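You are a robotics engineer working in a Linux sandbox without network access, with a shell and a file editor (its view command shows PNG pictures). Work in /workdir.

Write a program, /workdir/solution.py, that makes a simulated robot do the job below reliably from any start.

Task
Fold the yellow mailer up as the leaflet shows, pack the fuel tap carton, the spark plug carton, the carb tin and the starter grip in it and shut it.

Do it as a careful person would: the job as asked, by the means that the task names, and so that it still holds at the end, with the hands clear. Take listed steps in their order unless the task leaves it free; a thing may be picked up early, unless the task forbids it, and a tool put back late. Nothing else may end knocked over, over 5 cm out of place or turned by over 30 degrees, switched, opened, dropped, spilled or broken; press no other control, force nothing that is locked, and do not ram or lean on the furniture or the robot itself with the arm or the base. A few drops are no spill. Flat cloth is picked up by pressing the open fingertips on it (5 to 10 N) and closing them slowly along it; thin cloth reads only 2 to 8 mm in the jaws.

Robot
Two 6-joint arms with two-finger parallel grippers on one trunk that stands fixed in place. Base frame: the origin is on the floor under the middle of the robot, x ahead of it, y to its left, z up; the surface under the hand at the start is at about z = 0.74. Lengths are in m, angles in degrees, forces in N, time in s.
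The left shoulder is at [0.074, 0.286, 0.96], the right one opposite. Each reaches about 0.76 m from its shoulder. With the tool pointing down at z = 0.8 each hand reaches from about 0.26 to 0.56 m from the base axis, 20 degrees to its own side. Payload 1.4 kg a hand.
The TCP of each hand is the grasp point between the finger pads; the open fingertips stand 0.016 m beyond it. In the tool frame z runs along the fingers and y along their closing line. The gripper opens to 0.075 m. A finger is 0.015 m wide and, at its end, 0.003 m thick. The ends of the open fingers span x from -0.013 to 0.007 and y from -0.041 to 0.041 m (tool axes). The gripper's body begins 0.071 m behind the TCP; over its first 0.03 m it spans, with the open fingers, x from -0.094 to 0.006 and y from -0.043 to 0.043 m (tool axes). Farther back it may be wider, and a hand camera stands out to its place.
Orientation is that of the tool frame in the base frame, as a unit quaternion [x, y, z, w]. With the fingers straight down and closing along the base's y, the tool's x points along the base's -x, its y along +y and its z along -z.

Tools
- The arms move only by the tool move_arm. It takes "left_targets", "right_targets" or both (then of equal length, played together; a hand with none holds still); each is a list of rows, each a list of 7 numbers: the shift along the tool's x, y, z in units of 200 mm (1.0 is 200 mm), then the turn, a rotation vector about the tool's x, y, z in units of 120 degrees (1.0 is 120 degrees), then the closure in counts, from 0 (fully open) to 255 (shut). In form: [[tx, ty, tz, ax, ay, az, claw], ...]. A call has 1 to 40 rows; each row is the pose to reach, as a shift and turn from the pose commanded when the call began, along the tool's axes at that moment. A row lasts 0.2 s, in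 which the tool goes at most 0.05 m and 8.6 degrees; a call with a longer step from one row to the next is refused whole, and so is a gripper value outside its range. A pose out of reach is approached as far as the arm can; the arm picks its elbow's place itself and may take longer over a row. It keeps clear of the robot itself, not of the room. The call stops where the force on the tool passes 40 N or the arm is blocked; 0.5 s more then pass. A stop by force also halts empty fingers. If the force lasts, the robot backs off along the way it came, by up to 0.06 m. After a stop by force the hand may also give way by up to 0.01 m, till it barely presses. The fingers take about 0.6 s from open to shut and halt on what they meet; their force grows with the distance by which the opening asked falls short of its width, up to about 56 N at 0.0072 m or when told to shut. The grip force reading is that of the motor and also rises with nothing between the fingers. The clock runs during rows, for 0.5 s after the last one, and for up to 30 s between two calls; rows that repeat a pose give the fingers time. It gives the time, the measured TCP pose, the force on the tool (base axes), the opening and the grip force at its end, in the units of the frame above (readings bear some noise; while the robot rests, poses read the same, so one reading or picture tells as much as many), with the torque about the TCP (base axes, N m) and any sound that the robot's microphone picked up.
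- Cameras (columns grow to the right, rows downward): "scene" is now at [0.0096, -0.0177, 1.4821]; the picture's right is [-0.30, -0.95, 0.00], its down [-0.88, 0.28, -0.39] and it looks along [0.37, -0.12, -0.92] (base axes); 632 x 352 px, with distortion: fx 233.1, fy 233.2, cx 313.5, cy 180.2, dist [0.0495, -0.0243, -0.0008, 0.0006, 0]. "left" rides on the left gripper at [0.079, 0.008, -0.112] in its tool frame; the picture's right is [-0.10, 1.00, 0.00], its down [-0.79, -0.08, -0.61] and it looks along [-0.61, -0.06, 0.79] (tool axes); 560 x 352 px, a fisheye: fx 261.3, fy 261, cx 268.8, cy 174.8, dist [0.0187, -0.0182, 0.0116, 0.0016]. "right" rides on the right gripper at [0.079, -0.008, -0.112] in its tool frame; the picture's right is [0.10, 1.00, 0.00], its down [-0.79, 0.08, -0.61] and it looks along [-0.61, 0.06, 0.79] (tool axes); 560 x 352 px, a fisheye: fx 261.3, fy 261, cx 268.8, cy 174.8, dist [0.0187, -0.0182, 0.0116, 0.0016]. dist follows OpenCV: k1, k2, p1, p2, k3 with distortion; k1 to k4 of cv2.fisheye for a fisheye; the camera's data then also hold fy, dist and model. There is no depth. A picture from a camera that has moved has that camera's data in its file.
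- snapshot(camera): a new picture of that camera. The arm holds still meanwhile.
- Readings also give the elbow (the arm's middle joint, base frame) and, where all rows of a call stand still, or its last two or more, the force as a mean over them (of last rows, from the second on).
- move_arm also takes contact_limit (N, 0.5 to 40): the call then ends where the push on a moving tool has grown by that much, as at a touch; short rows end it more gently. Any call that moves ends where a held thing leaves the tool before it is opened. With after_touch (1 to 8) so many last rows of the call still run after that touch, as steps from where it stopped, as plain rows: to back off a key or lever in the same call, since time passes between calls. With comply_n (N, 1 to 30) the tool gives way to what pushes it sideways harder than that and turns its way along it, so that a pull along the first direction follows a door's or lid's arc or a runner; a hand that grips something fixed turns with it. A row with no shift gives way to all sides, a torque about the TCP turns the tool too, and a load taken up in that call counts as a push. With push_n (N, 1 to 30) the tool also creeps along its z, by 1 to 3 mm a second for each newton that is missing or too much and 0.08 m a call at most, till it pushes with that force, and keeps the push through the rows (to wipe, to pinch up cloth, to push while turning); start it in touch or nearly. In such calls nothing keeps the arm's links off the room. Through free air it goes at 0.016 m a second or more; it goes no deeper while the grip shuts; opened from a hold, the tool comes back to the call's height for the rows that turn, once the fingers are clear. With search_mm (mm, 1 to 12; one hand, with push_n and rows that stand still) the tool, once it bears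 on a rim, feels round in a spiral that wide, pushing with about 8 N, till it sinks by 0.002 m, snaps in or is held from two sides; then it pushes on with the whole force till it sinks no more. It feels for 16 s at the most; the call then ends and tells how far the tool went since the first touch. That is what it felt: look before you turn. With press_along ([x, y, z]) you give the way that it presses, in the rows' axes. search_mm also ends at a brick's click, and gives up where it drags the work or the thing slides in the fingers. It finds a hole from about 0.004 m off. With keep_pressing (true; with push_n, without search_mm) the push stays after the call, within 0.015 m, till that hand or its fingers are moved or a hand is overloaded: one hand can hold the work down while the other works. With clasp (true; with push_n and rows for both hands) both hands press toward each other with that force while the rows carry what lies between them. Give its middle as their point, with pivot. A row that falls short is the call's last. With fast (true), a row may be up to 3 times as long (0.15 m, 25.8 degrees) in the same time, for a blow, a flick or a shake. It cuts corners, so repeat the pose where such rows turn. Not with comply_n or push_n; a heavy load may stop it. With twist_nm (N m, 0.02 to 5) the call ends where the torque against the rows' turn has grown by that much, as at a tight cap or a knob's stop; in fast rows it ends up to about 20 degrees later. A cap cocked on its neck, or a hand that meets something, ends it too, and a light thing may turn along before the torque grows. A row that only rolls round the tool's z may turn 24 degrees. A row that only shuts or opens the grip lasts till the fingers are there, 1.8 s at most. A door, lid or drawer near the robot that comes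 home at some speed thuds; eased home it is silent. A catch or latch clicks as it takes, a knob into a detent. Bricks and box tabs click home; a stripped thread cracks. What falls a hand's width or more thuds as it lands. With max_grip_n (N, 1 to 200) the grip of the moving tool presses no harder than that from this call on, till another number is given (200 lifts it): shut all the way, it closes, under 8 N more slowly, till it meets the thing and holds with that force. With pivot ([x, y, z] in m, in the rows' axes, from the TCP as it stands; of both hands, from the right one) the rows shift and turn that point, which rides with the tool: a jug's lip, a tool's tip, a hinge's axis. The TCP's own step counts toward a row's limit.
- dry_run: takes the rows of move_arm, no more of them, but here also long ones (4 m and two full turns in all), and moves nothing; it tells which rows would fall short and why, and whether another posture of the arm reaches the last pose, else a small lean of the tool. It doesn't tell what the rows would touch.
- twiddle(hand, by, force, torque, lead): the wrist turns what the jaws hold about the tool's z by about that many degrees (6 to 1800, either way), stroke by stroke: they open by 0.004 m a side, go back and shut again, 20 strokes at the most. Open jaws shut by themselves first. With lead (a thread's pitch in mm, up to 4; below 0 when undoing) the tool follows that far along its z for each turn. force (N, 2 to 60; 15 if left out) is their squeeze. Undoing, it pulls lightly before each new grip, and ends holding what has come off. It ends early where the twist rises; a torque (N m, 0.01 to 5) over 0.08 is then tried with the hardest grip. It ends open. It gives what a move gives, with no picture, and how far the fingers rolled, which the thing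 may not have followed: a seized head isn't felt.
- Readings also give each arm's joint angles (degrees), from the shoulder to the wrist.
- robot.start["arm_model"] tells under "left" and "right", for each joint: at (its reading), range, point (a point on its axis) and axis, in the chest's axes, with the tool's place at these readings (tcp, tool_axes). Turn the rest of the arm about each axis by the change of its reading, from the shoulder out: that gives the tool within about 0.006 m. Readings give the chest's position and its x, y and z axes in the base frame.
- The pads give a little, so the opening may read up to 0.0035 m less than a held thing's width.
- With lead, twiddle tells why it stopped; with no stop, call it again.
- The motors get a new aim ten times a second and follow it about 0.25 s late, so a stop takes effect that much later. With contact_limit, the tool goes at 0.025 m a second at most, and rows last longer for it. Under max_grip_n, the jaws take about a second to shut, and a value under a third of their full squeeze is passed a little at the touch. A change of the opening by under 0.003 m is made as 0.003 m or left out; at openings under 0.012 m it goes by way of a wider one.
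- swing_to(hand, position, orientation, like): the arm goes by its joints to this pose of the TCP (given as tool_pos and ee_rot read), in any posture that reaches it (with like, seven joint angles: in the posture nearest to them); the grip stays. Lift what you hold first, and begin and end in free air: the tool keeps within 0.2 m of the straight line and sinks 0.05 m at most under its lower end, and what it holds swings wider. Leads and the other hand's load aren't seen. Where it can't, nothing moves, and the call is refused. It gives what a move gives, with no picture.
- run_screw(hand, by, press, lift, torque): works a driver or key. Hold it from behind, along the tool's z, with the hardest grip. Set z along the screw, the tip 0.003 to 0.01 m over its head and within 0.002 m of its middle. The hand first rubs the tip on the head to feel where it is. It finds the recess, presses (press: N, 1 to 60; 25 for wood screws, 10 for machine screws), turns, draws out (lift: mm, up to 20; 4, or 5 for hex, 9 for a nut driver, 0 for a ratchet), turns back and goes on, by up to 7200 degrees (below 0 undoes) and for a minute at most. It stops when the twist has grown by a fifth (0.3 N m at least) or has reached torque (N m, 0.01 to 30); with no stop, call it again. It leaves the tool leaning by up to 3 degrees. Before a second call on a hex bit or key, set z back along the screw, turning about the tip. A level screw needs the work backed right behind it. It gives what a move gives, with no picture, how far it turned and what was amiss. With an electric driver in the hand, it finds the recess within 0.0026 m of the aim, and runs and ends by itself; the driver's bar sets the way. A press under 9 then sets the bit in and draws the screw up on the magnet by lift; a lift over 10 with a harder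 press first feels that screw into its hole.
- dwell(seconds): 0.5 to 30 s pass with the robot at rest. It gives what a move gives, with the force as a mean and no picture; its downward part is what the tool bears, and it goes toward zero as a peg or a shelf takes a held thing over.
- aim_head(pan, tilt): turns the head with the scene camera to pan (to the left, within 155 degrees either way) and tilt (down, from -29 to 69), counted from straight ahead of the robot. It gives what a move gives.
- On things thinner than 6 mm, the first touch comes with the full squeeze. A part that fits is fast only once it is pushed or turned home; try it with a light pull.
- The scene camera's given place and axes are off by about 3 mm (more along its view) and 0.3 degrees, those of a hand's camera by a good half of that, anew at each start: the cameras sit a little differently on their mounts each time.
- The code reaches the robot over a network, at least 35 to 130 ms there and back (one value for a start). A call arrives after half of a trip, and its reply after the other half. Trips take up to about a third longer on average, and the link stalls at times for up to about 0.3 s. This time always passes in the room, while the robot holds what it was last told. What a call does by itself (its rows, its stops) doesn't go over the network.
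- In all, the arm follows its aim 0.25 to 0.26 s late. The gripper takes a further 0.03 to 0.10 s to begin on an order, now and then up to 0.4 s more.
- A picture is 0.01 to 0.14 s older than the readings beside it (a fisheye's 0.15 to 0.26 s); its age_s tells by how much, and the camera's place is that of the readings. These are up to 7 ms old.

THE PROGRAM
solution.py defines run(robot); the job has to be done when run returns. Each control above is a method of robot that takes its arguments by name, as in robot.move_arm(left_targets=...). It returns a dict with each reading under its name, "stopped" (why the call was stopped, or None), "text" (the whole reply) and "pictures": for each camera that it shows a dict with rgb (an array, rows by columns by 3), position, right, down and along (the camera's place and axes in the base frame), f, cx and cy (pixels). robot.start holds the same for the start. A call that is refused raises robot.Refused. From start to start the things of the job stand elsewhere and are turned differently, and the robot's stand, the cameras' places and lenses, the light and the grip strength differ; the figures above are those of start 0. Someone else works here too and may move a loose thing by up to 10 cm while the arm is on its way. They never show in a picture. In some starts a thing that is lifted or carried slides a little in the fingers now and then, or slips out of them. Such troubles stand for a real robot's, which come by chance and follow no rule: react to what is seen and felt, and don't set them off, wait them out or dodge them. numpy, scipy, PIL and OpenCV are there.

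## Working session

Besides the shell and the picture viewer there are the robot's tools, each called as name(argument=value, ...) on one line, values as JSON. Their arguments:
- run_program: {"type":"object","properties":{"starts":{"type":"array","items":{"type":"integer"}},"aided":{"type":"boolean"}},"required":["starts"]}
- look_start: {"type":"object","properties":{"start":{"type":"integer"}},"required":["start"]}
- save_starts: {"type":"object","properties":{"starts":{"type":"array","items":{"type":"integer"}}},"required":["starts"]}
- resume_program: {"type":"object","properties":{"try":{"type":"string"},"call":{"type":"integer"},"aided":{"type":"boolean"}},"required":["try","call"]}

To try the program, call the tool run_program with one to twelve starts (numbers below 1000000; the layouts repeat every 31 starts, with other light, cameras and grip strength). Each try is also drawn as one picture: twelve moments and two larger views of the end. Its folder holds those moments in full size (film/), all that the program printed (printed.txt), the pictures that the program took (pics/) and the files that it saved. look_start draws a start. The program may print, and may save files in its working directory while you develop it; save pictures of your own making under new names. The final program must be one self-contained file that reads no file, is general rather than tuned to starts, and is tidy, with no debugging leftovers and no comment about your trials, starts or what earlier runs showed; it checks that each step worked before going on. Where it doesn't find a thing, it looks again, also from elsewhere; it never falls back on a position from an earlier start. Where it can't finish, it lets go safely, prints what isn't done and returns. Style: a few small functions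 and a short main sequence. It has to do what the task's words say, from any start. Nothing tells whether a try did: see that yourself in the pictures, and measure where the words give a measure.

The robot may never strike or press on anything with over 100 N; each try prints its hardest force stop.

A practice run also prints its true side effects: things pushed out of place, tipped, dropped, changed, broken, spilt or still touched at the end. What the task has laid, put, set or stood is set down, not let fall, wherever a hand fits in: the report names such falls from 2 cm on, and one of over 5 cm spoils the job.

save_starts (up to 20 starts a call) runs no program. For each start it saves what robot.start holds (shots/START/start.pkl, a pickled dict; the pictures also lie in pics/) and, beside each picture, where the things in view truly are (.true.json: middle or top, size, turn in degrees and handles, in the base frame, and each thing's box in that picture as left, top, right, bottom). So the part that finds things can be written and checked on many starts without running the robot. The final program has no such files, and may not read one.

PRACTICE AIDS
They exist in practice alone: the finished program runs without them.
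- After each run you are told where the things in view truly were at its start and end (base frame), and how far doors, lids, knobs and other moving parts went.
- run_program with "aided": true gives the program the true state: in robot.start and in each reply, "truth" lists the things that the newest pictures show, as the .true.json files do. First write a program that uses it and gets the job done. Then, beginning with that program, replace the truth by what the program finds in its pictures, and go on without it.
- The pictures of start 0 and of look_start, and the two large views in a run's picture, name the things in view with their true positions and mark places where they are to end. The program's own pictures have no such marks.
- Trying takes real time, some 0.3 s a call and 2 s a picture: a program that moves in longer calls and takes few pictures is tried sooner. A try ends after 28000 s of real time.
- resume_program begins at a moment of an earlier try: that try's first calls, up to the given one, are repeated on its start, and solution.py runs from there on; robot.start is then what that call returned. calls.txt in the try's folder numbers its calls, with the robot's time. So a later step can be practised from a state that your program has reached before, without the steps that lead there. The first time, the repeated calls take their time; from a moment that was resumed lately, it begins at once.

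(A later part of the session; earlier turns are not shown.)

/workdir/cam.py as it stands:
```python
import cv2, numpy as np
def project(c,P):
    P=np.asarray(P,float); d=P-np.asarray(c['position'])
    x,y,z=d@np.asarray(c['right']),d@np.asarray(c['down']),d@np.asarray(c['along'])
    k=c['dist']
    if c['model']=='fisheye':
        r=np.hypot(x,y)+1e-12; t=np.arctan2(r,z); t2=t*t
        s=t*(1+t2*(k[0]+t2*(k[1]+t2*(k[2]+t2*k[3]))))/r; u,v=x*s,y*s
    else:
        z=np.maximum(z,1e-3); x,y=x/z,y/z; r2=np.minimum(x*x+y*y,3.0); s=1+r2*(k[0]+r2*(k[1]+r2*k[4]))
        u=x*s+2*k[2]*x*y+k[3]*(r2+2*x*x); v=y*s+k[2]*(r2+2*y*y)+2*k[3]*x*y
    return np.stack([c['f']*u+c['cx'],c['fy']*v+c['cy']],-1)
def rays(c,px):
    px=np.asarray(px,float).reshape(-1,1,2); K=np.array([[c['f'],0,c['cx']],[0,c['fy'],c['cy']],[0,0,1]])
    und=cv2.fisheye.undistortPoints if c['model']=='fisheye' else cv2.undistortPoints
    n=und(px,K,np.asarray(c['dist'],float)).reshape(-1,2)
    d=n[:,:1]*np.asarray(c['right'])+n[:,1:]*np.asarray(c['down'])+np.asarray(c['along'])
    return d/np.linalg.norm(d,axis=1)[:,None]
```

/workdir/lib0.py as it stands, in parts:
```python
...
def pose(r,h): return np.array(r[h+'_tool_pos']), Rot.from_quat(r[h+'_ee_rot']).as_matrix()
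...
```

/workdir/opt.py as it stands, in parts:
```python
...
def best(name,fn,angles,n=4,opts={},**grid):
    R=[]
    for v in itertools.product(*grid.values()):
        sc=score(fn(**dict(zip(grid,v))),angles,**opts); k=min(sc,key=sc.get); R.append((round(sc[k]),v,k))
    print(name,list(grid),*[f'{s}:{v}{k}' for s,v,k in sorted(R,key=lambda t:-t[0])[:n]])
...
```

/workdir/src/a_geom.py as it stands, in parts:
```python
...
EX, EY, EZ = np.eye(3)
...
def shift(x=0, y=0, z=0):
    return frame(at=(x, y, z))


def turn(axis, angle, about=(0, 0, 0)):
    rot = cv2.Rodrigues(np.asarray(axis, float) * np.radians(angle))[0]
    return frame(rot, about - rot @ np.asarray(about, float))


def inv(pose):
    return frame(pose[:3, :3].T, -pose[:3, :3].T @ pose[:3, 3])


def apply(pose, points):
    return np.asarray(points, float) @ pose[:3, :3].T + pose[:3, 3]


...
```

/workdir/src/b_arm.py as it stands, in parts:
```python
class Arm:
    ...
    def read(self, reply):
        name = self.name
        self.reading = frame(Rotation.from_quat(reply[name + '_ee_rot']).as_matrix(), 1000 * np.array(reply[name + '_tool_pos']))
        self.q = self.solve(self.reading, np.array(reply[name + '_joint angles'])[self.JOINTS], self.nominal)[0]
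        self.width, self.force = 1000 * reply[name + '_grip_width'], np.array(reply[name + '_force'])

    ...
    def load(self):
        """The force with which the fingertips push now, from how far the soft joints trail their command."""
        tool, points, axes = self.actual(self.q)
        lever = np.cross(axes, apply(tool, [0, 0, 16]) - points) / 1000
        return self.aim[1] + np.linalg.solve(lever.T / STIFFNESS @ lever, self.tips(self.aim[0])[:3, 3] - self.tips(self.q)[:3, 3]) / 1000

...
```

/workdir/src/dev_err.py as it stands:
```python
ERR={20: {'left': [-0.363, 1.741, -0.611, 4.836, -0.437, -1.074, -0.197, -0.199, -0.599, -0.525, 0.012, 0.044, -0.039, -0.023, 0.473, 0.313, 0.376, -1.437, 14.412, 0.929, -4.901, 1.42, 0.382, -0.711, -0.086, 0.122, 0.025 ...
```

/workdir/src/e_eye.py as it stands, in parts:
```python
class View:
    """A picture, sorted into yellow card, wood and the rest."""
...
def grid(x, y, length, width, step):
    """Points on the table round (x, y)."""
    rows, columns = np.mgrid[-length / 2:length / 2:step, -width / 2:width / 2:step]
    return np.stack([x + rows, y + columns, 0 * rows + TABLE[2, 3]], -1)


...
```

```bash
cd /workdir && cat m_fold.py; echo ------; cat m.py
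```

```text
HOME=tip(290,-300,150,opening=0)
def home(rig,side): rig.travel(side,HOME,base=TABLE)
def up(rig,side,h=80):
    a=rig.arms[side]; T=a.tips(a.aim[0]); rig.play(rig.plan({side:[Tip(T,a.aim[2],np.zeros(3)),Tip(shift(z=h)@T,a.aim[2],np.zeros(3))]},15,True))
def slide(rig,goal):
    P=lambda z,f=(0,0,0):tip(20,-135,z,force=f)
    rig.move({s:[P(50)] for s in (1,-1)},pace=30,straight=False)
    rig.move({s:[P(12),P(3),P(3,(0,0,-6))] for s in (1,-1)},pace=4)
    ways={1:[],-1:[]}; g=gap(rig.box,goal)
    for s in ways:
        pts=[rig.place(s,P(3),nudge(rig.box,g*k/4)) for k in range(5)]
        d=unit(pts[-1].pose[:3,3]-pts[0].pose[:3,3])
        ways[s]=[Tip(p.pose,0,3*d-6*EZ) for p in pts]
    rig.play(rig.plan(ways,6,True)); rig.box=goal
    rig.move({s:[P(3,(0,0,-4)),P(3),P(50)] for s in (1,-1)},pace=5)
    rig.snap('left',True)
def s_slide(rig):
    slide(rig,shift(320,0,740))

def hold(rig,side,x,y,force=16,**tilt):
    P=lambda z,f=0:tip(x,y,z,force=(0,0,-f),**tilt)
    rig.travel(side,P(70)); rig.go(side,P(12),P(2),P(2,force),pace=5)
def moment(name,angle,rest=0):
    "N mm"
    length={'front':210,'back':210,'lid':195,'tuck':185}.get(name) or {'outer':134,'wing':124}.get(name[0],56)
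    full=lambda a:np.interp(a,(0,20,55,180),(0,1.4,2.1,2.4))*length
    return full(angle) if rest<1 else min(full(angle),full(rest/0.6)*(angle-rest)/(rest/0.6-rest))
def on(rig,crease,angle,panel,point,rest=0,extra=(0,0,0),**tilt):
    pose=panel_poses({crease:angle})[panel]
    _,at,way,_=PANELS[crease]
    r=(np.array(point[:2])-at)@way[:2]
    return tip(*apply(pose,point),force=pose[:3,:3]@(EZ*max(0,moment(crease,angle,rest))/r+extra),**tilt)
def bend_ear(rig,side,end):
    def P(y,z,f=(0,0,0)): return tip(92*end,y,z,lean=15,opening=30,finger=-1,force=f)
    rig.travel(side,P(-178,40)); rig.go(side,P(-178,10))
    rig.go(side,P(-176,1,(0,0,-4)),P(-176,1,(0,4,-4)),P(-161,1,(0,4,-4)),P(-165,1,(0,4.5,-2)),pace=3)
    way=[]
    for th in (10,20,30,42):
        c,s=np.cos(np.radians(th)),np.sin(np.radians(th)); n=min(1,th/15)
        way.append(P(-104.9-60*c,1.5+60*s,(0,4.5*c+n*s,n*c-4.5*s)))
    rig.go(side,*way,pace=3)
    rig.go(side,P(-104.9-60*c,1.5+60*s),P(-190,45),pace=8); rig.snap(side)
WEDGE=dict(lean=55,pitch=12,opening=55,finger=-1)
def s_ear(rig):
    hold(rig,-1,50,45,lean=28,pitch=18,yaw=-20); bend_ear(rig,1,1)
def s_rest(rig):
    up(rig,-1); hold(rig,-1,-82,20,18,yaw=90,lean=-8,pitch=10)
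    rig.travel(1,tip(112,-180,40,**WEDGE)); rig.go(1,tip(112,-180,12,**WEDGE)); rig.go(1,tip(112,-175,3,**WEDGE),tip(112,-114,3,**WEDGE),pace=4); rig.snap(1)
    def P(th,k=1):
        T=turn(-EY,th,(-66.5,0,1.5))
        return tip(*apply(T,(112,-112,2)),force=T[:3,2]*k*(moment('front',th)/178+0.6),**WEDGE)
    rig.go(1,*[P(th) for th in (10,20,30,40,50,60,70)],pace=8); rig.robot.dwell(seconds=12); rig.snap(1)
    H=lambda a,f:tip(*apply(panel_poses({'front':a})['front'],(-82,20,2+a/12)),yaw=90,lean=-8,pitch=10,force=(0,0,-f))
    rig.move({1:[P(55,.6),P(40,.3),P(28,.2),P(14,.2),P(0,0)],-1:[H(0,12),H(0,5),H(10,5),H(22,5),H(34,5)]},pace=8); rig.snap(1)
    rig.go(1,tip(112,-180,5,**WEDGE)); up(rig,-1); rig.snap(1,True)
def s_under(rig):
    hold(rig,-1,50,45,lean=28,pitch=18,yaw=-20)
    rig.go(1,tip(118,-178,4,**WEDGE),tip(118,-130,3,**WEDGE),tip(118,-105,4,force=(0,2,0),**WEDGE),tip(118,-95,5,force=(0,4,0),**WEDGE),pace=4)
    P=lambda th,y=-95,rest=0,push=2:on(rig,'back',th,'back',(118,y,1),rest,(0,push,0),**WEDGE)
    rig.go(1,*[P(th) for th in (15,30,45,62)],pace=4); rig.snap(1)
    rig.go(1,P(30,-100,30,0),P(22,-185,30,0),pace=6); up(rig,-1); rig.snap(1,True)


def on_lid(th,r,y,rest,drag=0,d=-4,**tilt):
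    M=max(0,moment('back',th,rest)); bend=M*(1-63/r)/15
    pose=panel_poses({'back':th,'lid':bend})['lid']; p=apply(pose,(66.5+r,y,d)); out=unit((p-(66.5,0,0))*(1,0,1))
    return tip(*p,force=np.cross(out,EY)*M/r-out*drag,**tilt)
PUSH1=((35,110,-104),(50,108,-95,1),(65,100,-85,2.5),(80,95,-75,3),(95,90,-70,3),(108,88,-70,2))
def s_push(rig):
    hold(rig,-1,-18,25,18,yaw=90,lean=-24,pitch=22)
    rest=rig.angles['back']
    P=lambda th,r,y,k=0:on_lid(th,r,y,rest,k,lean=62,pitch=-9)
    rig.travel(1,P(rest-10,110,-185)); rig.go(1,P(rest-10,110,-122),P(rest,110,-115))
    for p in PUSH1: rig.go(1,P(*p),pace=8); rig.snap(1)
    rig.robot.dwell(seconds=10); rig.snap(1)
    rest=64
    rig.go(1,P(92,90,-70),P(76,95,-80),P(54,110,-95)); up(rig,-1,70); rig.snap(1,True)
PUSH2=((80,135,-60,.5),(92,125,-50,1.5),(104,112,-40,2.5,62),(116,100,-30,3.5,56),(128,90,-15,4,45),(138,82,-5,3.5,38),(146,78,0,2,33))
def s_over(rig):
    rig.travel(-1,tip(0,-210,120,lean=22))
    hold(rig,-1,20,-183,20,lean=22)
    rest=rig.angles['back']
    P=lambda th,r,y,k=0,lean=66,pitch=-8:on_lid(th,r,y,rest,k,lean=lean,pitch=pitch)
    rig.go(1,P(rest-10,135,-70),P(rest,135,-65))
    for p in PUSH2: rig.go(1,P(*p),pace=6); rig.snap(1)
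    rig.robot.dwell(seconds=30); rig.snap(1)
    rest=90
    rig.go(1,P(135,86,-5,0,40),P(120,100,-25,0,54),P(105,115,-40,0,62),P(90,130,-65),P(75,130,-90),P(70,130,-190)); up(rig,-1,60); rig.snap(1,True)
def slide2(rig,goal):
    P=lambda z,f=(0,0,0):tip(0,-190,z,lean=15,force=f)
    rig.move({s:[tip(0,-230,110,lean=15),P(50)] for s in (1,-1)},pace=30,straight=False)
    rig.move({s:[P(12),P(3),P(3,(0,0,-7))] for s in (1,-1)},pace=4)
    ways={1:[],-1:[]}; g=gap(rig.box,goal)
    for s in ways:
        pts=[rig.place(s,P(3),nudge(rig.box,g*k/4)) for k in range(5)]
        d=unit(pts[-1].pose[:3,3]-pts[0].pose[:3,3])
        ways[s]=[Tip(p.pose,0,3.8*d-7*EZ) for p in pts]
    rig.play(rig.plan(ways,6,True)); rig.box=goal
    rig.move({s:[P(3,(0,0,-4)),P(3),P(50),tip(-30,-220,130,lean=25)] for s in (1,-1)},pace=8)
    rig.snap('left',True); rig.snap('right')
def s_move(rig): slide2(rig,shift(415,0,740))
def grip(th,op=0,lean=None,r=34,dz=0,press=0,y=-70):
    p=apply(panel_poses({'front':th})['front'],(-66.5-r,y,3))
    return tip(*p+(0,0,dz),yaw=90,lean=th-90 if lean is None else lean,pitch=28,opening=op,finger=-1,force=(0,0,-press))
def raised(w,x=0,y=0,z=0): return Tip(shift(x,y,z)@w.pose,w.opening,np.zeros(3))
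PARK=tip(-60,-270,150,yaw=45,pitch=25,lean=10)
def take_front(rig,side):
    th=rig.angles['front']; lean=max(th-90,-25); op=np.interp(th,(30,60),(32,40)); r=34
    w=grip(th,op,lean,r,4)
    rig.travel(side,raised(w,-25,-60,90),raised(w,-20,0,42)); rig.go(side,w,pace=5); rig.snap(side)
    end=max(th,65); rig.angles['front']=end
    rig.go(side,grip(th,op/2+3,lean,r,3),grip((th+end)/2,op/3,lean,r,press=2),grip(end,0,lean,r,press=4),grip(end,0,lean,r,press=4),pace=4)
    rig.snap(side)
    rig.angles['front']=90
    rig.go(side,grip(93,press=10),pace=4); rig.snap(-side,True)
def s_front(rig):
    rig.travel(1,PARK); take_front(rig,-1)
def swap(rig,side):
    w=grip(88,40,dz=0); w=tip(-67.5,-70,35,yaw=90,pitch=28,opening=36)
    rig.travel(side,raised(w,-15,-60,90),raised(w,0,-10,55)); rig.go(side,w,w._replace(opening=0),w._replace(opening=0),pace=8)
    H=rig.aim(-side); H=raised(H)._replace(opening=36)
    rig.move({side:[grip(93,press=10)],-side:[H]},pace=4); rig.go(-side,raised(H,0,-10,55),pace=10); rig.travel(-side,PARK); rig.snap(-side,True)
def fold_ears(rig,side):
    def P(name,a,h,rest=0,r=46,**tilt):
        pose=panel_poses({'front':90,'back':rig.angles['back'],(name,-1):a})[name,-1]
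        return tip(*apply(pose,(h,-104.9-r,-3)),force=pose[:3,2]*np.clip((a-rest)/25,0,2),**tilt)
    B=lambda a,**k:P('back ear',a,103,pitch=np.interp(a,(0,60,90),(15,36,52)),lean=np.interp(a,(60,120),(56,0)),**k)
    w=B(-30); rig.travel(side,raised(w,-40,-80,50),raised(w,0,-60,20)); rig.go(side,w); rig.snap(side); rig.angles['back ear',side]=90
    rig.go(side,*[B(a) for a in range(-10,156,15)],pace=8); rig.robot.dwell(seconds=15); rig.snap(side)
    rig.go(side,*[B(a,rest=100) for a in range(135,50,-20)],pace=10); rig.go(side,raised(B(55),-40,-50,60),pace=15); rig.snap(side)
    F=lambda a,op=72,**k:P('front ear',a,-97,yaw=90,pitch=40,opening=op,finger=-1,**k)
    w=F(-25); rig.travel(side,raised(w,0,-30,80)); rig.go(side,w); rig.angles['front ear',side]=90
    rig.go(side,*[F(a) for a in range(0,121,15)],F(140,50),F(160,24),pace=8); rig.robot.dwell(seconds=10); rig.snap(side)
    rig.go(side,F(140,50,rest=100),*[F(a,rest=100) for a in range(115,50,-20)],pace=10); rig.go(side,raised(F(55),0,-40,70),pace=15); rig.snap(side,True)
def s_ears(rig): fold_ears(rig,1)
def chain(a,t,i): return {('outer',-1):a,('top',-1):t,('inner',-1):i}
def on_chain(a,t,i,lean,f=0,drag=0,r=44,d=-3,op=0,press=0):
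    pose=panel_poses(chain(a,t,i))['inner',-1]; p=apply(pose,(-8,-178.1-r,d)); force=pose[:3,2]*f+pose[:3,1]*drag
    if op is None: op=(p[1]+110)/np.cos(np.radians(lean)); force=force*(0,0,1)
    return tip(*p,pitch=25,lean=lean,opening=op,finger=1,force=force-press*EZ)
def expect(rig,side,*angles): rig.angles.update({(n,side):a for (n,_),a in chain(*angles).items()})
def raise_side(rig,side):
    P=on_chain; U=lambda y,z=3:tip(-35,y,z,pitch=15,lean=55)
    H=rig.aim(-side); rig.travel(side,U(-270,70)); rig.go(-side,raised(H,z=28),pace=5); rig.go(side,U(-262,8),U(-258),U(-228),pace=5)
    rig.move({side:[P(16,0,0,55,0.5),P(22,3,3,55,1.5)],-side:[raised(H,z=5),H]},pace=5); rig.snap(side,True)
    rig.go(side,*[P(a,b,b,55,f) for a,b,f in ((30,7,2),(45,9,2.4),(60,10,2.6),(75,10,2.8),(90,11,3))],pace=8); rig.snap(side)
    rig.go(side,P(70,6,6,55,1),P(50,4,4,55),P(36,4,4,55),pace=10); expect(rig,side,48,5,5)
    rig.go(side,raised(P(36,4,4,55),0,-30,60),pace=15); rig.snap(side)
def nudge_back(rig,side):
    N=lambda x,y=-135:tip(x,y,122,yaw=45,lean=42,pitch=42)
    rig.travel(side,N(110,-230),N(128,-185)); rig.go(side,N(128),N(95),N(74),pace=5); rig.robot.dwell(seconds=3); rig.snap(side)
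    rig.go(side,N(95),N(100,-190),pace=6); rig.angles['back']=84; rig.snap(side)
def roll_side(rig,side):
    P=on_chain
    w=P(38,4,4,55); rig.travel(side,raised(w,0,-30,50)); rig.go(side,w)
    rig.go(side,*[P(a,b,b,55,f) for a,b,f in ((50,5,0.5),(62,7,1.5),(75,9,2.5),(90,12,3.2))],pace=8); rig.snap(side)
    expect(rig,side,90,70,20)
    rig.go(side,P(90,30,15,40,4.3),P(90,45,15,25,5,-.5,op=70),P(90,60,15,20,5.5,-1,op=70),P(90,75,15,18,6,-1,op=None),pace=5); rig.snap(side)
    expect(rig,side,90,90,90)
    rig.go(side,*[P(90,88,b-88,l,7,d=-1,op=None) for b,l in ((110,16),(122,12),(135,8),(150,4),(165,0))],pace=4); rig.snap(side)
def click(rig,side):
    Q=lambda op,z=18,f=0,lean=0,y=-105:tip(-8,y,z,pitch=25,lean=lean,opening=op,force=(0,0,-f))
    rig.go(side,Q(20,lean=-6,y=-104,f=3),Q(15,lean=-11,y=-107,f=3),Q(15,lean=-11,y=-107,f=3),pace=3); rig.snap(side)
    rig.go(side,Q(30),Q(30),pace=8)
def s_click(rig): click(rig,-1)
def WALL(op,roll=0,f=0):
    w=tip(-8,-105,28,pitch=25,opening=op,force=(0,0,-f))
    return w._replace(pose=turn(EX,roll,(0,-110,0))@w.pose)
def s_grab(rig):
    rig.go(-1,WALL(30),WALL(0),WALL(0,f=6),pace=8,max_grip_n=20)
    H=raised(rig.aim(1))._replace(opening=36)
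    rig.go(1,H,H,pace=8); rig.go(1,raised(H,0,-10,55),pace=10); rig.travel(1,PARK); rig.snap(1,True)
def s_lidback(rig):
    def P(a,f=0): return tip(*apply(panel_poses({'back':90,'lid':a})['lid'],(215,-40,4)),yaw=25,pitch=45,force=(f,0,-f*np.sin(np.radians(-a))))
    rig.travel(1,P(20)); rig.go(1,P(0),P(-15,2),P(-36,3.5),pace=8); rig.snap(1)
    rig.go(1,P(-15),P(10),pace=10); rig.travel(1,PARK); rig.snap(1,True)
def s_left(rig):
    side=1
    P=on_chain; U=lambda y,z=3:tip(-35,y,z,pitch=15,lean=55)
    rig.travel(side,U(-270,70)); rig.go(-side,WALL(0,6),pace=3); rig.go(side,U(-262,8),U(-258),U(-228),pace=5); rig.snap(side)
    rig.move({side:[P(16,0,0,55,0.5),P(22,3,3,55,1.5)],-side:[WALL(0,1),WALL(0,f=8)]},pace=5); rig.snap(side,True)
    rig.go(side,*[P(a,b,b,55,f) for a,b,f in ((30,7,2),(45,9,2.4),(60,10,2.6),(75,10,2.8),(90,12,3.2))],pace=8); rig.snap(side)
    expect(rig,side,90,70,20)
    rig.go(side,P(90,30,15,40,4.3),P(90,45,15,25,5,-.5,op=70),P(90,60,15,20,5.5,-1,op=70),P(90,75,15,18,6,-1,op=None),pace=5); rig.snap(side)
    expect(rig,side,90,90,90)
    rig.go(side,*[P(90,88,b-88,l,7,d=-1,op=None) for b,l in ((110,16),(122,12),(135,8),(150,4),(165,0))],pace=4); rig.snap(side)
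    click(rig,side); rig.go(side,WALL(30),raised(WALL(30),z=70)); rig.travel(1,PARK); rig.snap(side,True)
BUILT={'front':90,'back':88,**{(n,s):90 for n in('front ear','back ear','outer','top','inner') for s in(1,-1)}}
def both(rig,*way,**k): return rig.move({1:way,-1:way},**k)
def both_travel(rig,*way): return both(rig,*way,pace=30,straight=False)
def s_seat(rig):
    W=lambda op,z,f=0:tip(-8,-105,z,pitch=25,opening=op,force=(0,0,-f))
    rig.travel(1,W(30,100)); rig.go(1,W(30,36),W(0,36),W(0,36),pace=8,max_grip_n=10); rig.go(1,W(0,34,14),W(0,26,14),pace=4); rig.snap(1)
    both(rig,W(0,28),W(0,31)); rig.box=shift(410,0,740); both(rig,W(0,31),W(0,28,2),pace=5)
    both(rig,W(0,28),W(30,28),W(30,100),max_grip_n=200); both_travel(rig,PARK); rig.snap(1,True)
def pinch(panel,angles,point,slant,op=0,back=0,force=(0,0,0)):
    z=np.array([-np.cos(np.radians(slant)),np.sin(np.radians(slant)),0])
    return Tip(panel_poses({**BUILT,**angles})[panel]@frame(np.c_[np.cross(EZ,z),EZ,z],(*point,1.5))@shift(z=-back),op,np.array(force,float))
def s_tuck(rig):
    lid=rig.angles['lid']
    T=lambda a,op=0,back=0,f=0,lid=lid:pinch('tuck',{'lid':lid,'tuck':a},(290,-66),77,op,back,(0,0,-f))
    both_travel(rig,T(0,50,50)); both(rig,T(0,50),T(0),T(0)); rig.snap(1)
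    both(rig,*[T(a,f=min(5,a/8),lid=-14) for a in (20,40,60,80,96)],pace=5); rig.robot.dwell(seconds=10); rig.snap(1)
    both(rig,T(80,f=3,lid=-12),T(58,lid=-10),T(58,40,lid=-10),T(58,40,50,lid=-10)); rig.angles['tuck']=58; rig.snap(1,True)
def s_wings(rig):
    lid=rig.angles['lid']
    W=lambda a,op=0,back=0:pinch(('wing',-1),{'lid':lid,('wing',-1):a},(205,-124),75,op,back)
    both_travel(rig,W(20,64,65)); both(rig,W(20,64),W(20),W(20)); rig.snap(1)
    both(rig,*[W(a) for a in (40,60,80,94)],pace=8); rig.robot.dwell(seconds=5); rig.snap(1)
    both(rig,W(75),W(52),W(52,30),W(52,30,60)); rig.angles.update({('wing',s):52 for s in (1,-1)}); rig.snap(1,True)
def flatten_wing(rig,side):
    H=lambda op,z=36,f=0:tip(-25,-105,z,pitch=35,opening=op,force=(0,0,-f))
    rig.travel(-side,raised(H(30),-40,0,70)); rig.go(-side,H(30),H(0),H(0,f=10),max_grip_n=20); rig.snap(side,True)
    lid=rig.angles['lid']
    def S(y,front,op,f=0):
        w=pinch('lid',{'lid':lid},(203,y),80,op,force=(0,f,0)); T=w.pose@shift(0,front)
        return w._replace(pose=turn(EZ,-18,T[:3,3])@T@shift(0,-op/2))
    rig.travel(side,S(-165,32,50)); rig.go(side,S(-125,32,50),S(-110,32,50,.5),S(-97,32,50,2.5),S(-66,32,45,2.5),S(-64,7,18),pace=5); rig.robot.dwell(seconds=4); rig.snap(side)
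    rig.go(side,S(-70,52,72),S(-140,52,72)); rig.angles['wing',side]=97; rig.travel(side,PARK)
    rig.go(-side,H(0),H(30),raised(H(30),-40,0,70)); rig.travel(-side,PARK); rig.snap(side,True)
def s_flat(rig): flatten_wing(rig,1); flatten_wing(rig,-1)
def corner(lid,a,r=38,press=0,gap=0,y=38):
    poses=panel_poses({**BUILT,'lid':lid,'tuck':a})
    back,front=apply(poses['lid'],(259.5-r,y,0)),apply(poses['tuck'],(259.5+r,y,0))
    d=back-front
    return tip(*back+(0,0,gap),yaw=90,pitch=28,lean=-np.degrees(np.arctan2(d[2],d[0])),opening=np.linalg.norm(d),finger=-1,force=(0,0,-press))
def on_tuck(lid,a,lean,press=0,gap=0,r=30,y=38):
    p=apply(panel_poses({**BUILT,'lid':lid,'tuck':a})['tuck'],(259.5+r,y,0))
    return tip(*p+(0,0,gap),yaw=90,pitch=28,lean=lean,opening=68,finger=1,force=(0,0,-press))
def on_top(lid,lean,press=0,gap=0,r=38,y=38):
    p=apply(panel_poses({**BUILT,'lid':lid})['lid'],(259.5-r,y,0))
    return tip(*p+(0,0,gap),yaw=90,pitch=28,lean=lean,opening=70,finger=-1,force=(0,0,-press))
def s_lower(rig):
    lid=rig.angles['lid']; T=on_tuck
    rig.travel(-1,raised(T(lid,54,-28),-30,-60,50),T(lid,54,-28,gap=22)); rig.go(-1,T(lid,54,-28,gap=4))
    for w in (T(10,58,-22,1.5,2),T(25,62,-12,2,2,r=33),T(38,64,-2,2,2,r=36),corner(46,64,press=1.5)): rig.go(-1,w,pace=5); rig.snap('scene')
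def s_shut(rig):
    S=lambda x,z,f=0,y=-40:tip(x,y,z,yaw=6,lean=55,pitch=0,force=(0,0,-f))
    rig.travel(1,S(80,70,y=-150)); rig.go(1,S(84,15,y=-100),S(78,10),S(74,1),S(74,1,10),pace=6); rig.snap('scene',True)
    def C(lid,a,fx=0,fz=0,off=0,r=38):
        poses=panel_poses({**BUILT,'lid':lid,'tuck':a})
        back,front=apply(poses['lid'],(259.5-38,38,-off)),apply(poses['tuck'],(259.5+r,38,0)); d=back-front
        return tip(*front,yaw=90,pitch=28,lean=-np.degrees(np.arctan2(d[2],d[0])),opening=min(74,np.linalg.norm(d)),finger=1,force=(fx,0,-fz))
    for w in (C(48,80,1.5,1,12),C(50,95,3,1,14),C(52,110,3.5,.8,8),C(52,120,2.5,1,0),C(54,126,1,1,0),C(62,124,0,1,0),C(70,122,0,1,0)): rig.go(-1,w,pace=4); rig.snap('scene')
    rig.snap(1)
    for w in (on_top(72,-30,1),on_top(80,-20,2),on_top(90,-12,3),on_top(91,-12,10)): rig.go(-1,w,pace=4); rig.snap('scene')
    rig.robot.dwell(seconds=3)
    rig.go(-1,on_top(90,-12),on_top(90,-12,gap=70)); rig.snap('scene'); rig.robot.dwell(seconds=20); rig.snap('scene')
def s_swap(rig): swap(rig,1)
def s_ears2(rig): fold_ears(rig,-1)
def s_raise(rig): raise_side(rig,-1)
def s_nudge(rig): nudge_back(rig,-1)
def s_side(rig): roll_side(rig,-1)
STAGES=[s_slide,s_ear,s_rest,s_under,s_push,s_over,s_move,s_front,s_ears,s_swap,s_ears2,s_raise,s_nudge,s_side,s_click,s_grab,s_lidback,s_left,s_seat,s_tuck,s_wings,s_flat,s_lower,s_shut]
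def run(robot): dev_run(robot,STAGES)
------
ASIDE=tip(280,-420,210,opening=0)
TOUR=[tip(330,-160,120),tip(310,-210,100,0,12,50),tip(370,-190,100,0,0,58),tip(370,-210,140,55,15,22),tip(370,-220,110,90,28,-5),
      tip(420,-230,160,90,18,-25),tip(330,-200,110,90,0,5),tip(390,-230,130,40,28,10),tip(340,-150,120,-20,15,25)]
def s_survey(rig):
    rig.box=TABLE
    for a in rig.arms.values(): log(a.range.tolist())
    rig.move({1:[ASIDE],-1:[ASIDE]},pace=30,straight=False); rig.robot.aim_head(pan=0,tilt=62)
    def look(*cams):
        r=rig.robot.dwell(seconds=0.5)
        for a in rig.arms.values(): a.read(r)
        for c in cams: rig.snap(c)
    look('scene',1,-1)
    for w in TOUR:
        rig.move({1:[w],-1:[w]},pace=30,straight=False); look(1,-1)
    rig.move({1:[ASIDE],-1:[ASIDE]},pace=30,straight=False); look('scene')
    pickle.dump(rig.robot.start,open('start.pkl','wb'))
STAGES=[s_survey]
def run(robot):
    ERR[20]={h:[0.]*27 for h in SIDE}; dev_run(robot,STAGES)
```

View /workdir/start0/pics/000_scene.png

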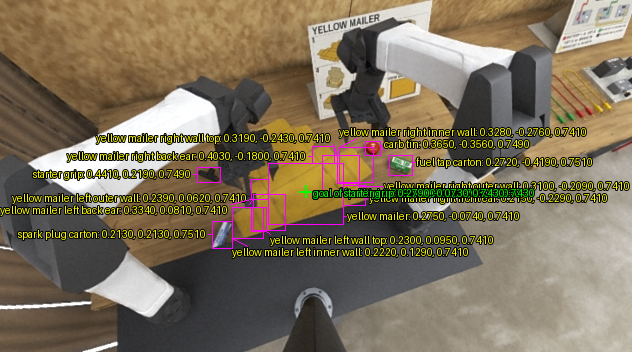

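```bash
cd /workdir && cat vis.py dry.py mont.py lg.sh top.py; ls runs | tail -20; ls runs/060_start0 runs/059_start20; nproc; free -g; ls shots | head -50
```

```text
import pickle,os,glob,time,sys
exec(''.join(open('src/'+f).read() for f in 'a_geom.py b_arm.py c_box.py d_rig.py e_eye.py dev_err.py'.split()))
_d=open('src/dev.py').read(); exec(_d[_d.index('np.set_print'):_d.index('class DevRig')])
def draw(tr,name,view):
    im=view.picture['rgb'][...,::-1].copy(); rims,ax,_=tr.mailer()
    for px in np.split(view.project(rims),RIM_ENDS): cv2.polylines(im,[np.round(px*16).astype(np.int32)],1,(255,80,0),1,cv2.LINE_AA,4)
    w,m,s=view.edges(rims,ax,3)
    for p in view.project((rims+rims[RIM_NEXT])[w]/2): cv2.circle(im,tuple(np.round(p).astype(int)),1,(0,0,255),-1)
    return im[::-1,::-1].copy() if name!='scene' else cv2.resize(im[70:290,140:490],(560,352))
def show(ims,cols=3,s=.75):
    while len(ims)%cols: ims.append(ims[0]*0)
    cv2.imwrite('v/a.png',cv2.resize(np.vstack([np.hstack(ims[i:i+cols]) for i in range(0,len(ims),cols)]),None,fx=s,fy=s,interpolation=cv2.INTER_AREA))
"dry.py STAGE_FROM [STAGE_TO]: plays the stages without the robot and prints clearances"
import sys,pickle,glob,os
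os.makedirs('/tmp/dry',exist_ok=True)
src=''.join(open(f).read() for f in 'src/a_geom.py src/b_arm.py src/c_box.py src/d_rig.py src/dev_err.py src/dev.py m.py'.split())
chk=open('chk.py').read(); chk=chk[chk.index('def hand'):chk.index('st=pickle')]
st=pickle.load(open('shots/20/start.pkl','rb'))
S=pickle.load(open(glob.glob(f'runs/{sys.argv[1]}*/states.pkl')[0],'rb')); S=[s for s in S if s['stage']==int(sys.argv[2])][0]
os.chdir('/tmp/dry'); exec(src+chk)
np.set_printoptions(precision=0,suppress=True)
class Fake:
    n=0
    def __getattr__(s,k): return lambda **kw:{}
class Dry(Rig):
    robot=Fake(); follow=None
    def snap(s,*a,**k): pass
    def load(s,side): return np.ones(3)*1e-3
    def play(s,rows,**kw):
        worst={}; near=np.array([999.,999])
        for i,row in enumerate(rows):
            O=[a.outline(a.nominal(row.get(k,a.aim)[0]),row.get(k,a.aim)[2]) for k,a in s.arms.items()]
            near=np.minimum(near,(apart(*O),min(map(off_stand,O))))
            if i%2 and i<len(rows)-1: continue
            for side,(q,f,op) in row.items():
                P,kind=hand(op,6); P=apply(inv(s.box)@s.arms[side].actual(q)[0],P)
                B=s.arms[side].outline(s.arms[side].actual(q),op)[32:]; C=apply(inv(s.box),B[:,:3])
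                for n,pose in panel_poses(s.angles).items():
                    d=pdist(apply(inv(pose),P),PANELS[n][3]); d2=(pdist(apply(inv(pose),C),PANELS[n][3])-B[:,3]).min()
                    v=(d.min(),kind[d.argmin()][0]) if d.min()<d2 else (d2,'w')
                    key='LR'[side<0]+':'+sh(n)
                    if v[0]<worst.get(key,(99,))[0]: worst[key]=(*v,i)
        for side,aim in rows[-1].items(): s.arms[side].set_aim(aim); s.arms[side].q=aim[0]
        lim=min(np.abs(r[k][0][:,None]-s.arms[k].range).min() for r in rows for k in r)
        print(*['LR'[k<0]+str(s.where(k)) for k in rows[-1]],len(rows),f'near{near}' if near.min()<25 else '',f'lim{lim:.0f}' if lim<6 else '',*[f'{k}={v[0]:.0f}{v[1]}@{v[2]}' for k,v in sorted(worst.items(),key=lambda t:t[1][0]) if v[0]<(6 if v[1]=='f' else 15)])
        return True
rig=Dry.__new__(Dry); rig.__dict__.update(S['rig']); rig.arms={}
for k,d in S['arms'].items(): rig.arms[k]=a=Arm.__new__(Arm); a.__dict__.update(d)
for a in sys.argv[3:]:
    if '=' in a: exec(a)
for f in STAGES[S['stage']:]:
    print('==',f.__name__)
    try: f(rig)
    except Trouble as e: print('TROUBLE',e); break
import sys,cv2,glob,numpy as np,os
# mont.py RUNPREFIX idx... (picture indices in pics/, python slices allowed)  -> v/a.png
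def mont(files,cols=3,s=1.0,out='v/a.png',crop=None):
    ims=[]
    for f in files:
        im=cv2.imread(f)
        if 'scene' not in f and '/film/' not in f: im=im[::-1,::-1].copy()
        else:
            im=im[:,36:596].copy() if crop is None else cv2.resize(im[crop[1]:crop[3],crop[0]:crop[2]],(560,352),interpolation=cv2.INTER_CUBIC)
        im=cv2.resize(im,(560,352))
        cv2.putText(im,os.path.basename(f)[:-4],(5,20),0,0.6,(255,0,0),2); ims.append(im)
    while len(ims)%cols: ims.append(np.zeros_like(ims[0]))
    o=np.vstack([np.hstack(ims[i:i+cols]) for i in range(0,len(ims),cols)])
    cv2.imwrite(out,cv2.resize(o,None,fx=s,fy=s,interpolation=cv2.INTER_CUBIC if s>1 else cv2.INTER_AREA))
if __name__=='__main__':
    d=sorted(glob.glob(f'runs/{sys.argv[1]}*'))[-1]; fs=sorted(glob.glob(d+'/pics/*.png'))[(0 if "resumed" else 3):]
    sel=[]; kw={}
    for a in sys.argv[2:]:
        if '=' in a: k,v=a.split('='); kw[k]=eval(v)
        elif ':' in a: sel+=eval(f'fs[{a}]')
        else: sel.append(fs[int(a)])
    mont(sel,**kw)
d=$(ls -d runs/$1* | tail -1); cut -c1-${2:-600} $d/log.txt | awk '/^  pic/{printf " |%s",$0; next}{printf "\n%s",$0}' | tr -s ' ' | sed 's/\. / /g; s/\.\]/]/g; s/\[ /[/g'; echo; tail -5 $d/printed.txt 2>/dev/null
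import pickle,sys,numpy as np,cv2
from cam import *
def top(s,res=4):
    st=pickle.load(open(f'shots/{s}/start.pkl','rb')); c=st['pictures']['scene']
    xs=np.arange(1050,0,-res); ys=np.arange(700,-700,-res); Y,X=np.meshgrid(ys,xs)
    px=project(c,np.stack([X,Y,0*X+740],-1)/1000).astype(np.float32)
    im=cv2.remap(c['rgb'][...,::-1].copy(),px[...,0],px[...,1],cv2.INTER_LINEAR)
    for x in (200,400,600,800):
        for y in (-400,-200,0,200,400): cv2.circle(im,((700-y)//res,(1050-x)//res),1,(255,0,0),-1)
    cv2.circle(im,(700//res,650//res),4,(0,0,255),1)
    cv2.putText(im,str(s),(5,20),0,0.7,(255,255,0),2); return im
S=list(map(int,sys.argv[1:])); ims=[top(s) for s in S]
while len(ims)%4: ims.append(ims[0]*0)
cv2.imwrite('v/a.png',np.vstack([np.hstack(ims[i:i+4]) for i in range(0,len(ims),4)]))
048_start20
049_start20
050_start20
051_start20
052_start20
053_start20
054_start20
055_start20
056_start20
057_start20
058_start20
059_start20
060_start0
060_start1
060_start13
060_start14
060_start15
060_start17
060_start20
060_start30
runs/059_start20:
calls.txt
film
film.png
log.txt
pics
pics.pkl
printed.txt
solution.py
states.pkl

runs/060_start0:
calls.txt
film
film.png
log.txt
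pics
pics.pkl
printed.txt
solution.py
start.pkl
states.pkl
2
               total        used        free      shared  buff/cache   available
Mem:               3           0           3           0           0           3
Swap:              0           0           0
0
1
10
11
12
13
14
15
16
17
18
19
2
20
21
22
23
24
25
26
27
28
29
3
30
4
5
6
7
8
9
```

```bash
cd /workdir && cat > top2.py <<'E'
import pickle,sys,json,numpy as np,cv2
from cam import *
def top(s,res=5):
    st=pickle.load(open(f'shots/{s}/start.pkl','rb')); c=st['pictures']['scene']
    xs=np.arange(900,100,-res); ys=np.arange(620,-620,-res); Y,X=np.meshgrid(ys,xs)
    px=project(c,np.stack([X,Y,0*X+740],-1)/1000).astype(np.float32)
    im=cv2.remap(c['rgb'][...,::-1].copy(),px[...,0],px[...,1],cv2.INTER_LINEAR)
    P=lambda x,y:(int((620-y)/res),int((900-x)/res))
    for x in (200,400,600,800):
        for y in (-400,-200,0,200,400): cv2.circle(im,P(x,y),1,(255,0,0),-1)
    cv2.circle(im,P(400,0),3,(0,0,255),1)
    cv2.putText(im,str(s),(5,20),0,0.6,(255,255,0),2); return im
S=list(map(int,sys.argv[1:])); ims=[top(s) for s in S]
while len(ims)%6: ims.append(ims[0]*0)
cv2.imwrite('v/a.png',np.vstack([np.hstack(ims[i:i+6]) for i in range(0,len(ims),6)]))
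E
python3 top2.py $(seq 0 30); python3 - <<'E'
import json
T=json.load(open('/workdir/shots/0/pics/000_scene.true.json'))
T=T if isinstance(T,list) else T.get('things',T)
for t in T:
    if not t['name'].startswith('yellow mailer '): print(t)
E
```

```text
{'name': 'yellow mailer', 'centre': [0.275, -0.074, 0.741], 'size': [0.216, 0.133, 0.003], 'yaw': -75.0, 'tilt': 0, 'foot_top_z': [0.74, 0.743], 'box': [268, 163, 343, 224]}
{'name': 'fuel tap carton', 'centre': [0.272, -0.419, 0.751], 'size': [0.066, 0.042, 0.022], 'yaw': -132.0, 'tilt': 0, 'foot_top_z': [0.74, 0.762], 'box': [389, 155, 412, 175]}
{'name': 'spark plug carton', 'centre': [0.213, 0.213, 0.751], 'size': [0.088, 0.024, 0.022], 'yaw': -33.0, 'tilt': 0, 'foot_top_z': [0.74, 0.762], 'box': [212, 221, 232, 248]}
{'name': 'carb tin', 'centre': [0.365, -0.356, 0.749], 'size': [0.049, 0.049, 0.019], 'yaw': -113.0, 'tilt': 0, 'foot_top_z': [0.74, 0.759], 'box': [365, 141, 380, 155]}
{'name': 'starter grip', 'centre': [0.441, 0.219, 0.749], 'size': [0.076, 0.04, 0.019], 'yaw': 50.0, 'tilt': 0, 'foot_top_z': [0.74, 0.759], 'box': [197, 167, 220, 182]}
```

View /workdir/v/a.png

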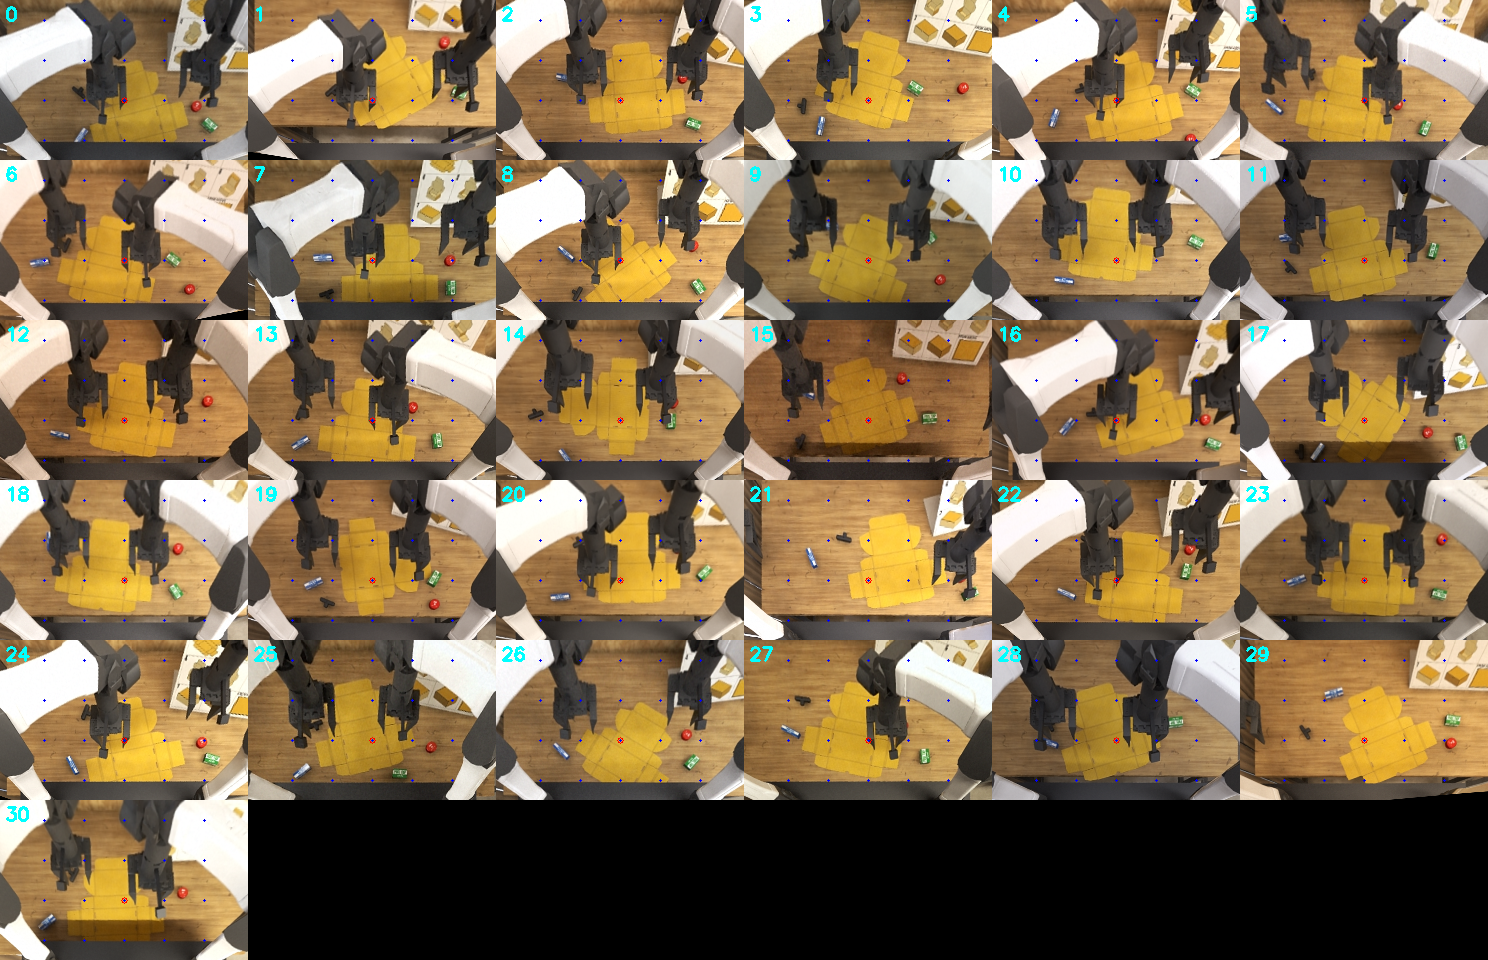

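```bash
cd /workdir && cat > t2.py <<'E'
exec(open('vis.py').read())
out=[]
data={}
for s in (0,1,13,14,15,17,20,30):
    d=glob.glob(f'runs/060_start{s}')[0]; P=pickle.load(open(d+'/pics.pkl','rb')); st=pickle.load(open(d+'/start.pkl','rb'))
    T={}
    for p in P+[st]:
        for t in p['truth']: T.setdefault(t['name'],t)
    row=[]
    for n in ('starter grip','spark plug carton','fuel tap carton','carb tin'):
        t=T[n]; c=1000*np.array(t['centre']); best=None
        for p in P:
            v=View(p['pic']); px=v.project(c); h,w=v.red.shape
            if 20<px[0]<w-20 and 20<px[1]<h-20 and apply(inv(v.pose),c)[2]>0 and any(x['name']==n for x in p['truth']):
                dist=np.linalg.norm(v.pose[:3,3]-c)
                if best is None or dist<best[0]: best=(dist,v)
        v=best[1]; g=grid(0,0,150,150,1); g[...,2]=0; g=apply(shift(*c)@turn(EZ,t['yaw']),g)
        px=v.project(g).astype(np.float32); row.append(cv2.remap(v.picture['rgb'][...,::-1].copy(),px[...,0],px[...,1],cv2.INTER_LINEAR))
    out.append(np.vstack(row))
cv2.imwrite('v/a.png',np.hstack(out))
E
python3 t2.py
```

```text
(no output)
```

View /workdir/v/a.png

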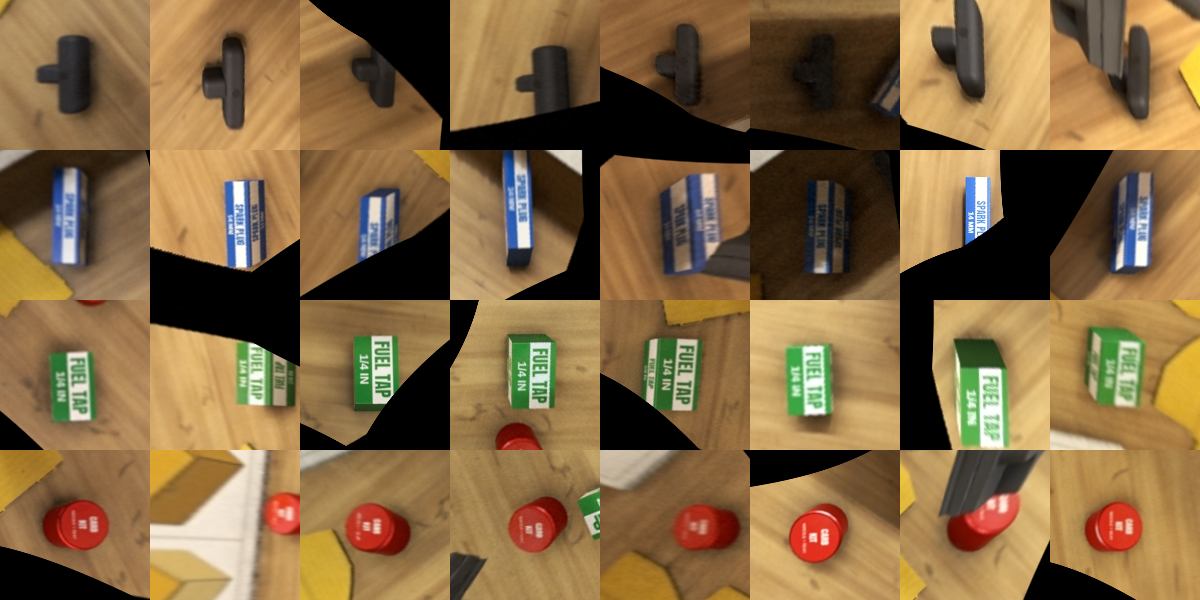

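```bash
cd /workdir && ls -t *.py | head -8; cat t.py; echo ----; cat t1.py | head -40; python3 - <<'E'
import json,glob
S={}
for f in glob.glob('/workdir/shots/*/pics/000_scene.true.json'):
    T=json.load(open(f)); T=T if isinstance(T,list) else T.get('things',T)
    for t in T:
        if not t['name'].startswith('yellow mailer '): S.setdefault(t['name'],set()).add(tuple(t['size']))
print(S)
E
```

```text
t2.py
top2.py
t.py
vis.py
solution.py
m.py
m_fold.py
m_059.py
exec(open('vis.py').read())
m=open('m.py').read(); exec(m[:m.index('def s_survey')])
np.set_printoptions(precision=2,suppress=True,linewidth=200)
for s in (0,1,13,14,15,17,20,30):
    d=f'runs/060_start{s}/'; P=pickle.load(open(d+'pics.pkl','rb')); st=pickle.load(open(d+'start.pkl','rb'))
    class R: start=st
    rig=Rig(R)
    for k,a in rig.arms.items():
        last=a.q; E=[];D=[];G=[];C=[]
        for w,i in zip([ASIDE]+TOUR+[ASIDE],list(range(1,21,2))+[21]):
            q=a.reach(rig.place(k,w,TABLE).pose,last); qm=P[i]['q'][k]; E.append(qm-q); D.append(np.clip((q-last)/2,-1,1)); last=q
            G.append(a.joint_terms(q)[:,12:].sum(1)); C.append((a.tips(qm)-a.tips(q))[:3,3])
        E,D,G,C=map(np.array,(E,D,G,C)); o=[]
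        for j in range(6):
            A=np.c_[D[:,j],G[:,j] if 0<j<5 else np.ones(len(D))]; x=np.linalg.lstsq(A,E[:,j])[0]; o.append([*x,(A@x-E[:,j]).std()])
        o=np.array(o); print(s,k,'fric',o[:,0],'sag',o[:,1],'res',o[:,2],'xyz',C.mean(0).round(),C.std(0).round())
print(G.mean(0),G.std(0))
----
import pickle
for f in ('a_geom','b_arm','dev_err','dev'): exec(open(f'src/{f}.py').read())
exec(open('cam.py').read())
st=pickle.load(open("shots/20/start.pkl",'rb')); a=Arm(st,'right')
print('pitch range (radial plane), camera toward shoulder; rows z above table, cols r from the shoulder')
rs=range(150,701,50); print('    ',*[f'{r:8d}' for r in rs])
for z in (0,65,130,200,260):
    o=[]
    for r in rs:
        ok=[p for p in range(-50,100,5) if a.solve(tool(60+r,-300,740+z,0,p),np.array([0,30,90,45,90,0.]),a.nominal)[1]<0.5]
        o.append(f'{min(ok):4d}:{max(ok):3d}' if ok else '       -')
    print(f'{z:4d}',*o)
pics=pickle.load(open('runs/007_start20/pics.pkl','rb')); A={h:Arm(st,h) for h in SIDE}
for h in A: A[h].error=np.array(ERR[20][h])
ims=[]
for i,ax in ((2,0),(0,1)):
    cam,c,tr,q,w=pics[i]; C=A['right'].camera(q['right'])[0]; c=dict(c,position=C[:3,3],right=C[:3,0],down=C[:3,1],along=C[:3,2]); T=A['left'].actual(q['left'])[0]
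    Z,U=np.meshgrid(np.arange(-170,30,.3),np.arange(-120,100,.3) if ax==0 else np.arange(-70,70,.3),indexing='ij')
    P=np.stack([U,0*U,Z] if ax==0 else [0*U-40*(Z<0)*np.minimum(1,-Z/71),U,Z],-1); uv=project(c,apply(T,P)).astype(np.float32); o=cv2.remap(c['rgb'],uv[...,0],uv[...,1],cv2.INTER_CUBIC)[...,::-1]
    o=(255*(o/255)**0.6).astype(np.uint8); o[(np.abs((U+10)%20-10)<0.16)|(np.abs((Z+10)%20-10)<0.16)]=(255,100,0); o[(np.abs(U)<.2)|(np.abs(Z)<.2)]=(0,0,255); ims.append(o)
cv2.imwrite('v/a.png',np.hstack(ims))
{'yellow mailer': {(0.216, 0.133, 0.003)}, 'fuel tap carton': {(0.066, 0.042, 0.022)}, 'spark plug carton': {(0.088, 0.024, 0.022)}, 'carb tin': {(0.049, 0.049, 0.019)}, 'starter grip': {(0.076, 0.04, 0.019)}}
```

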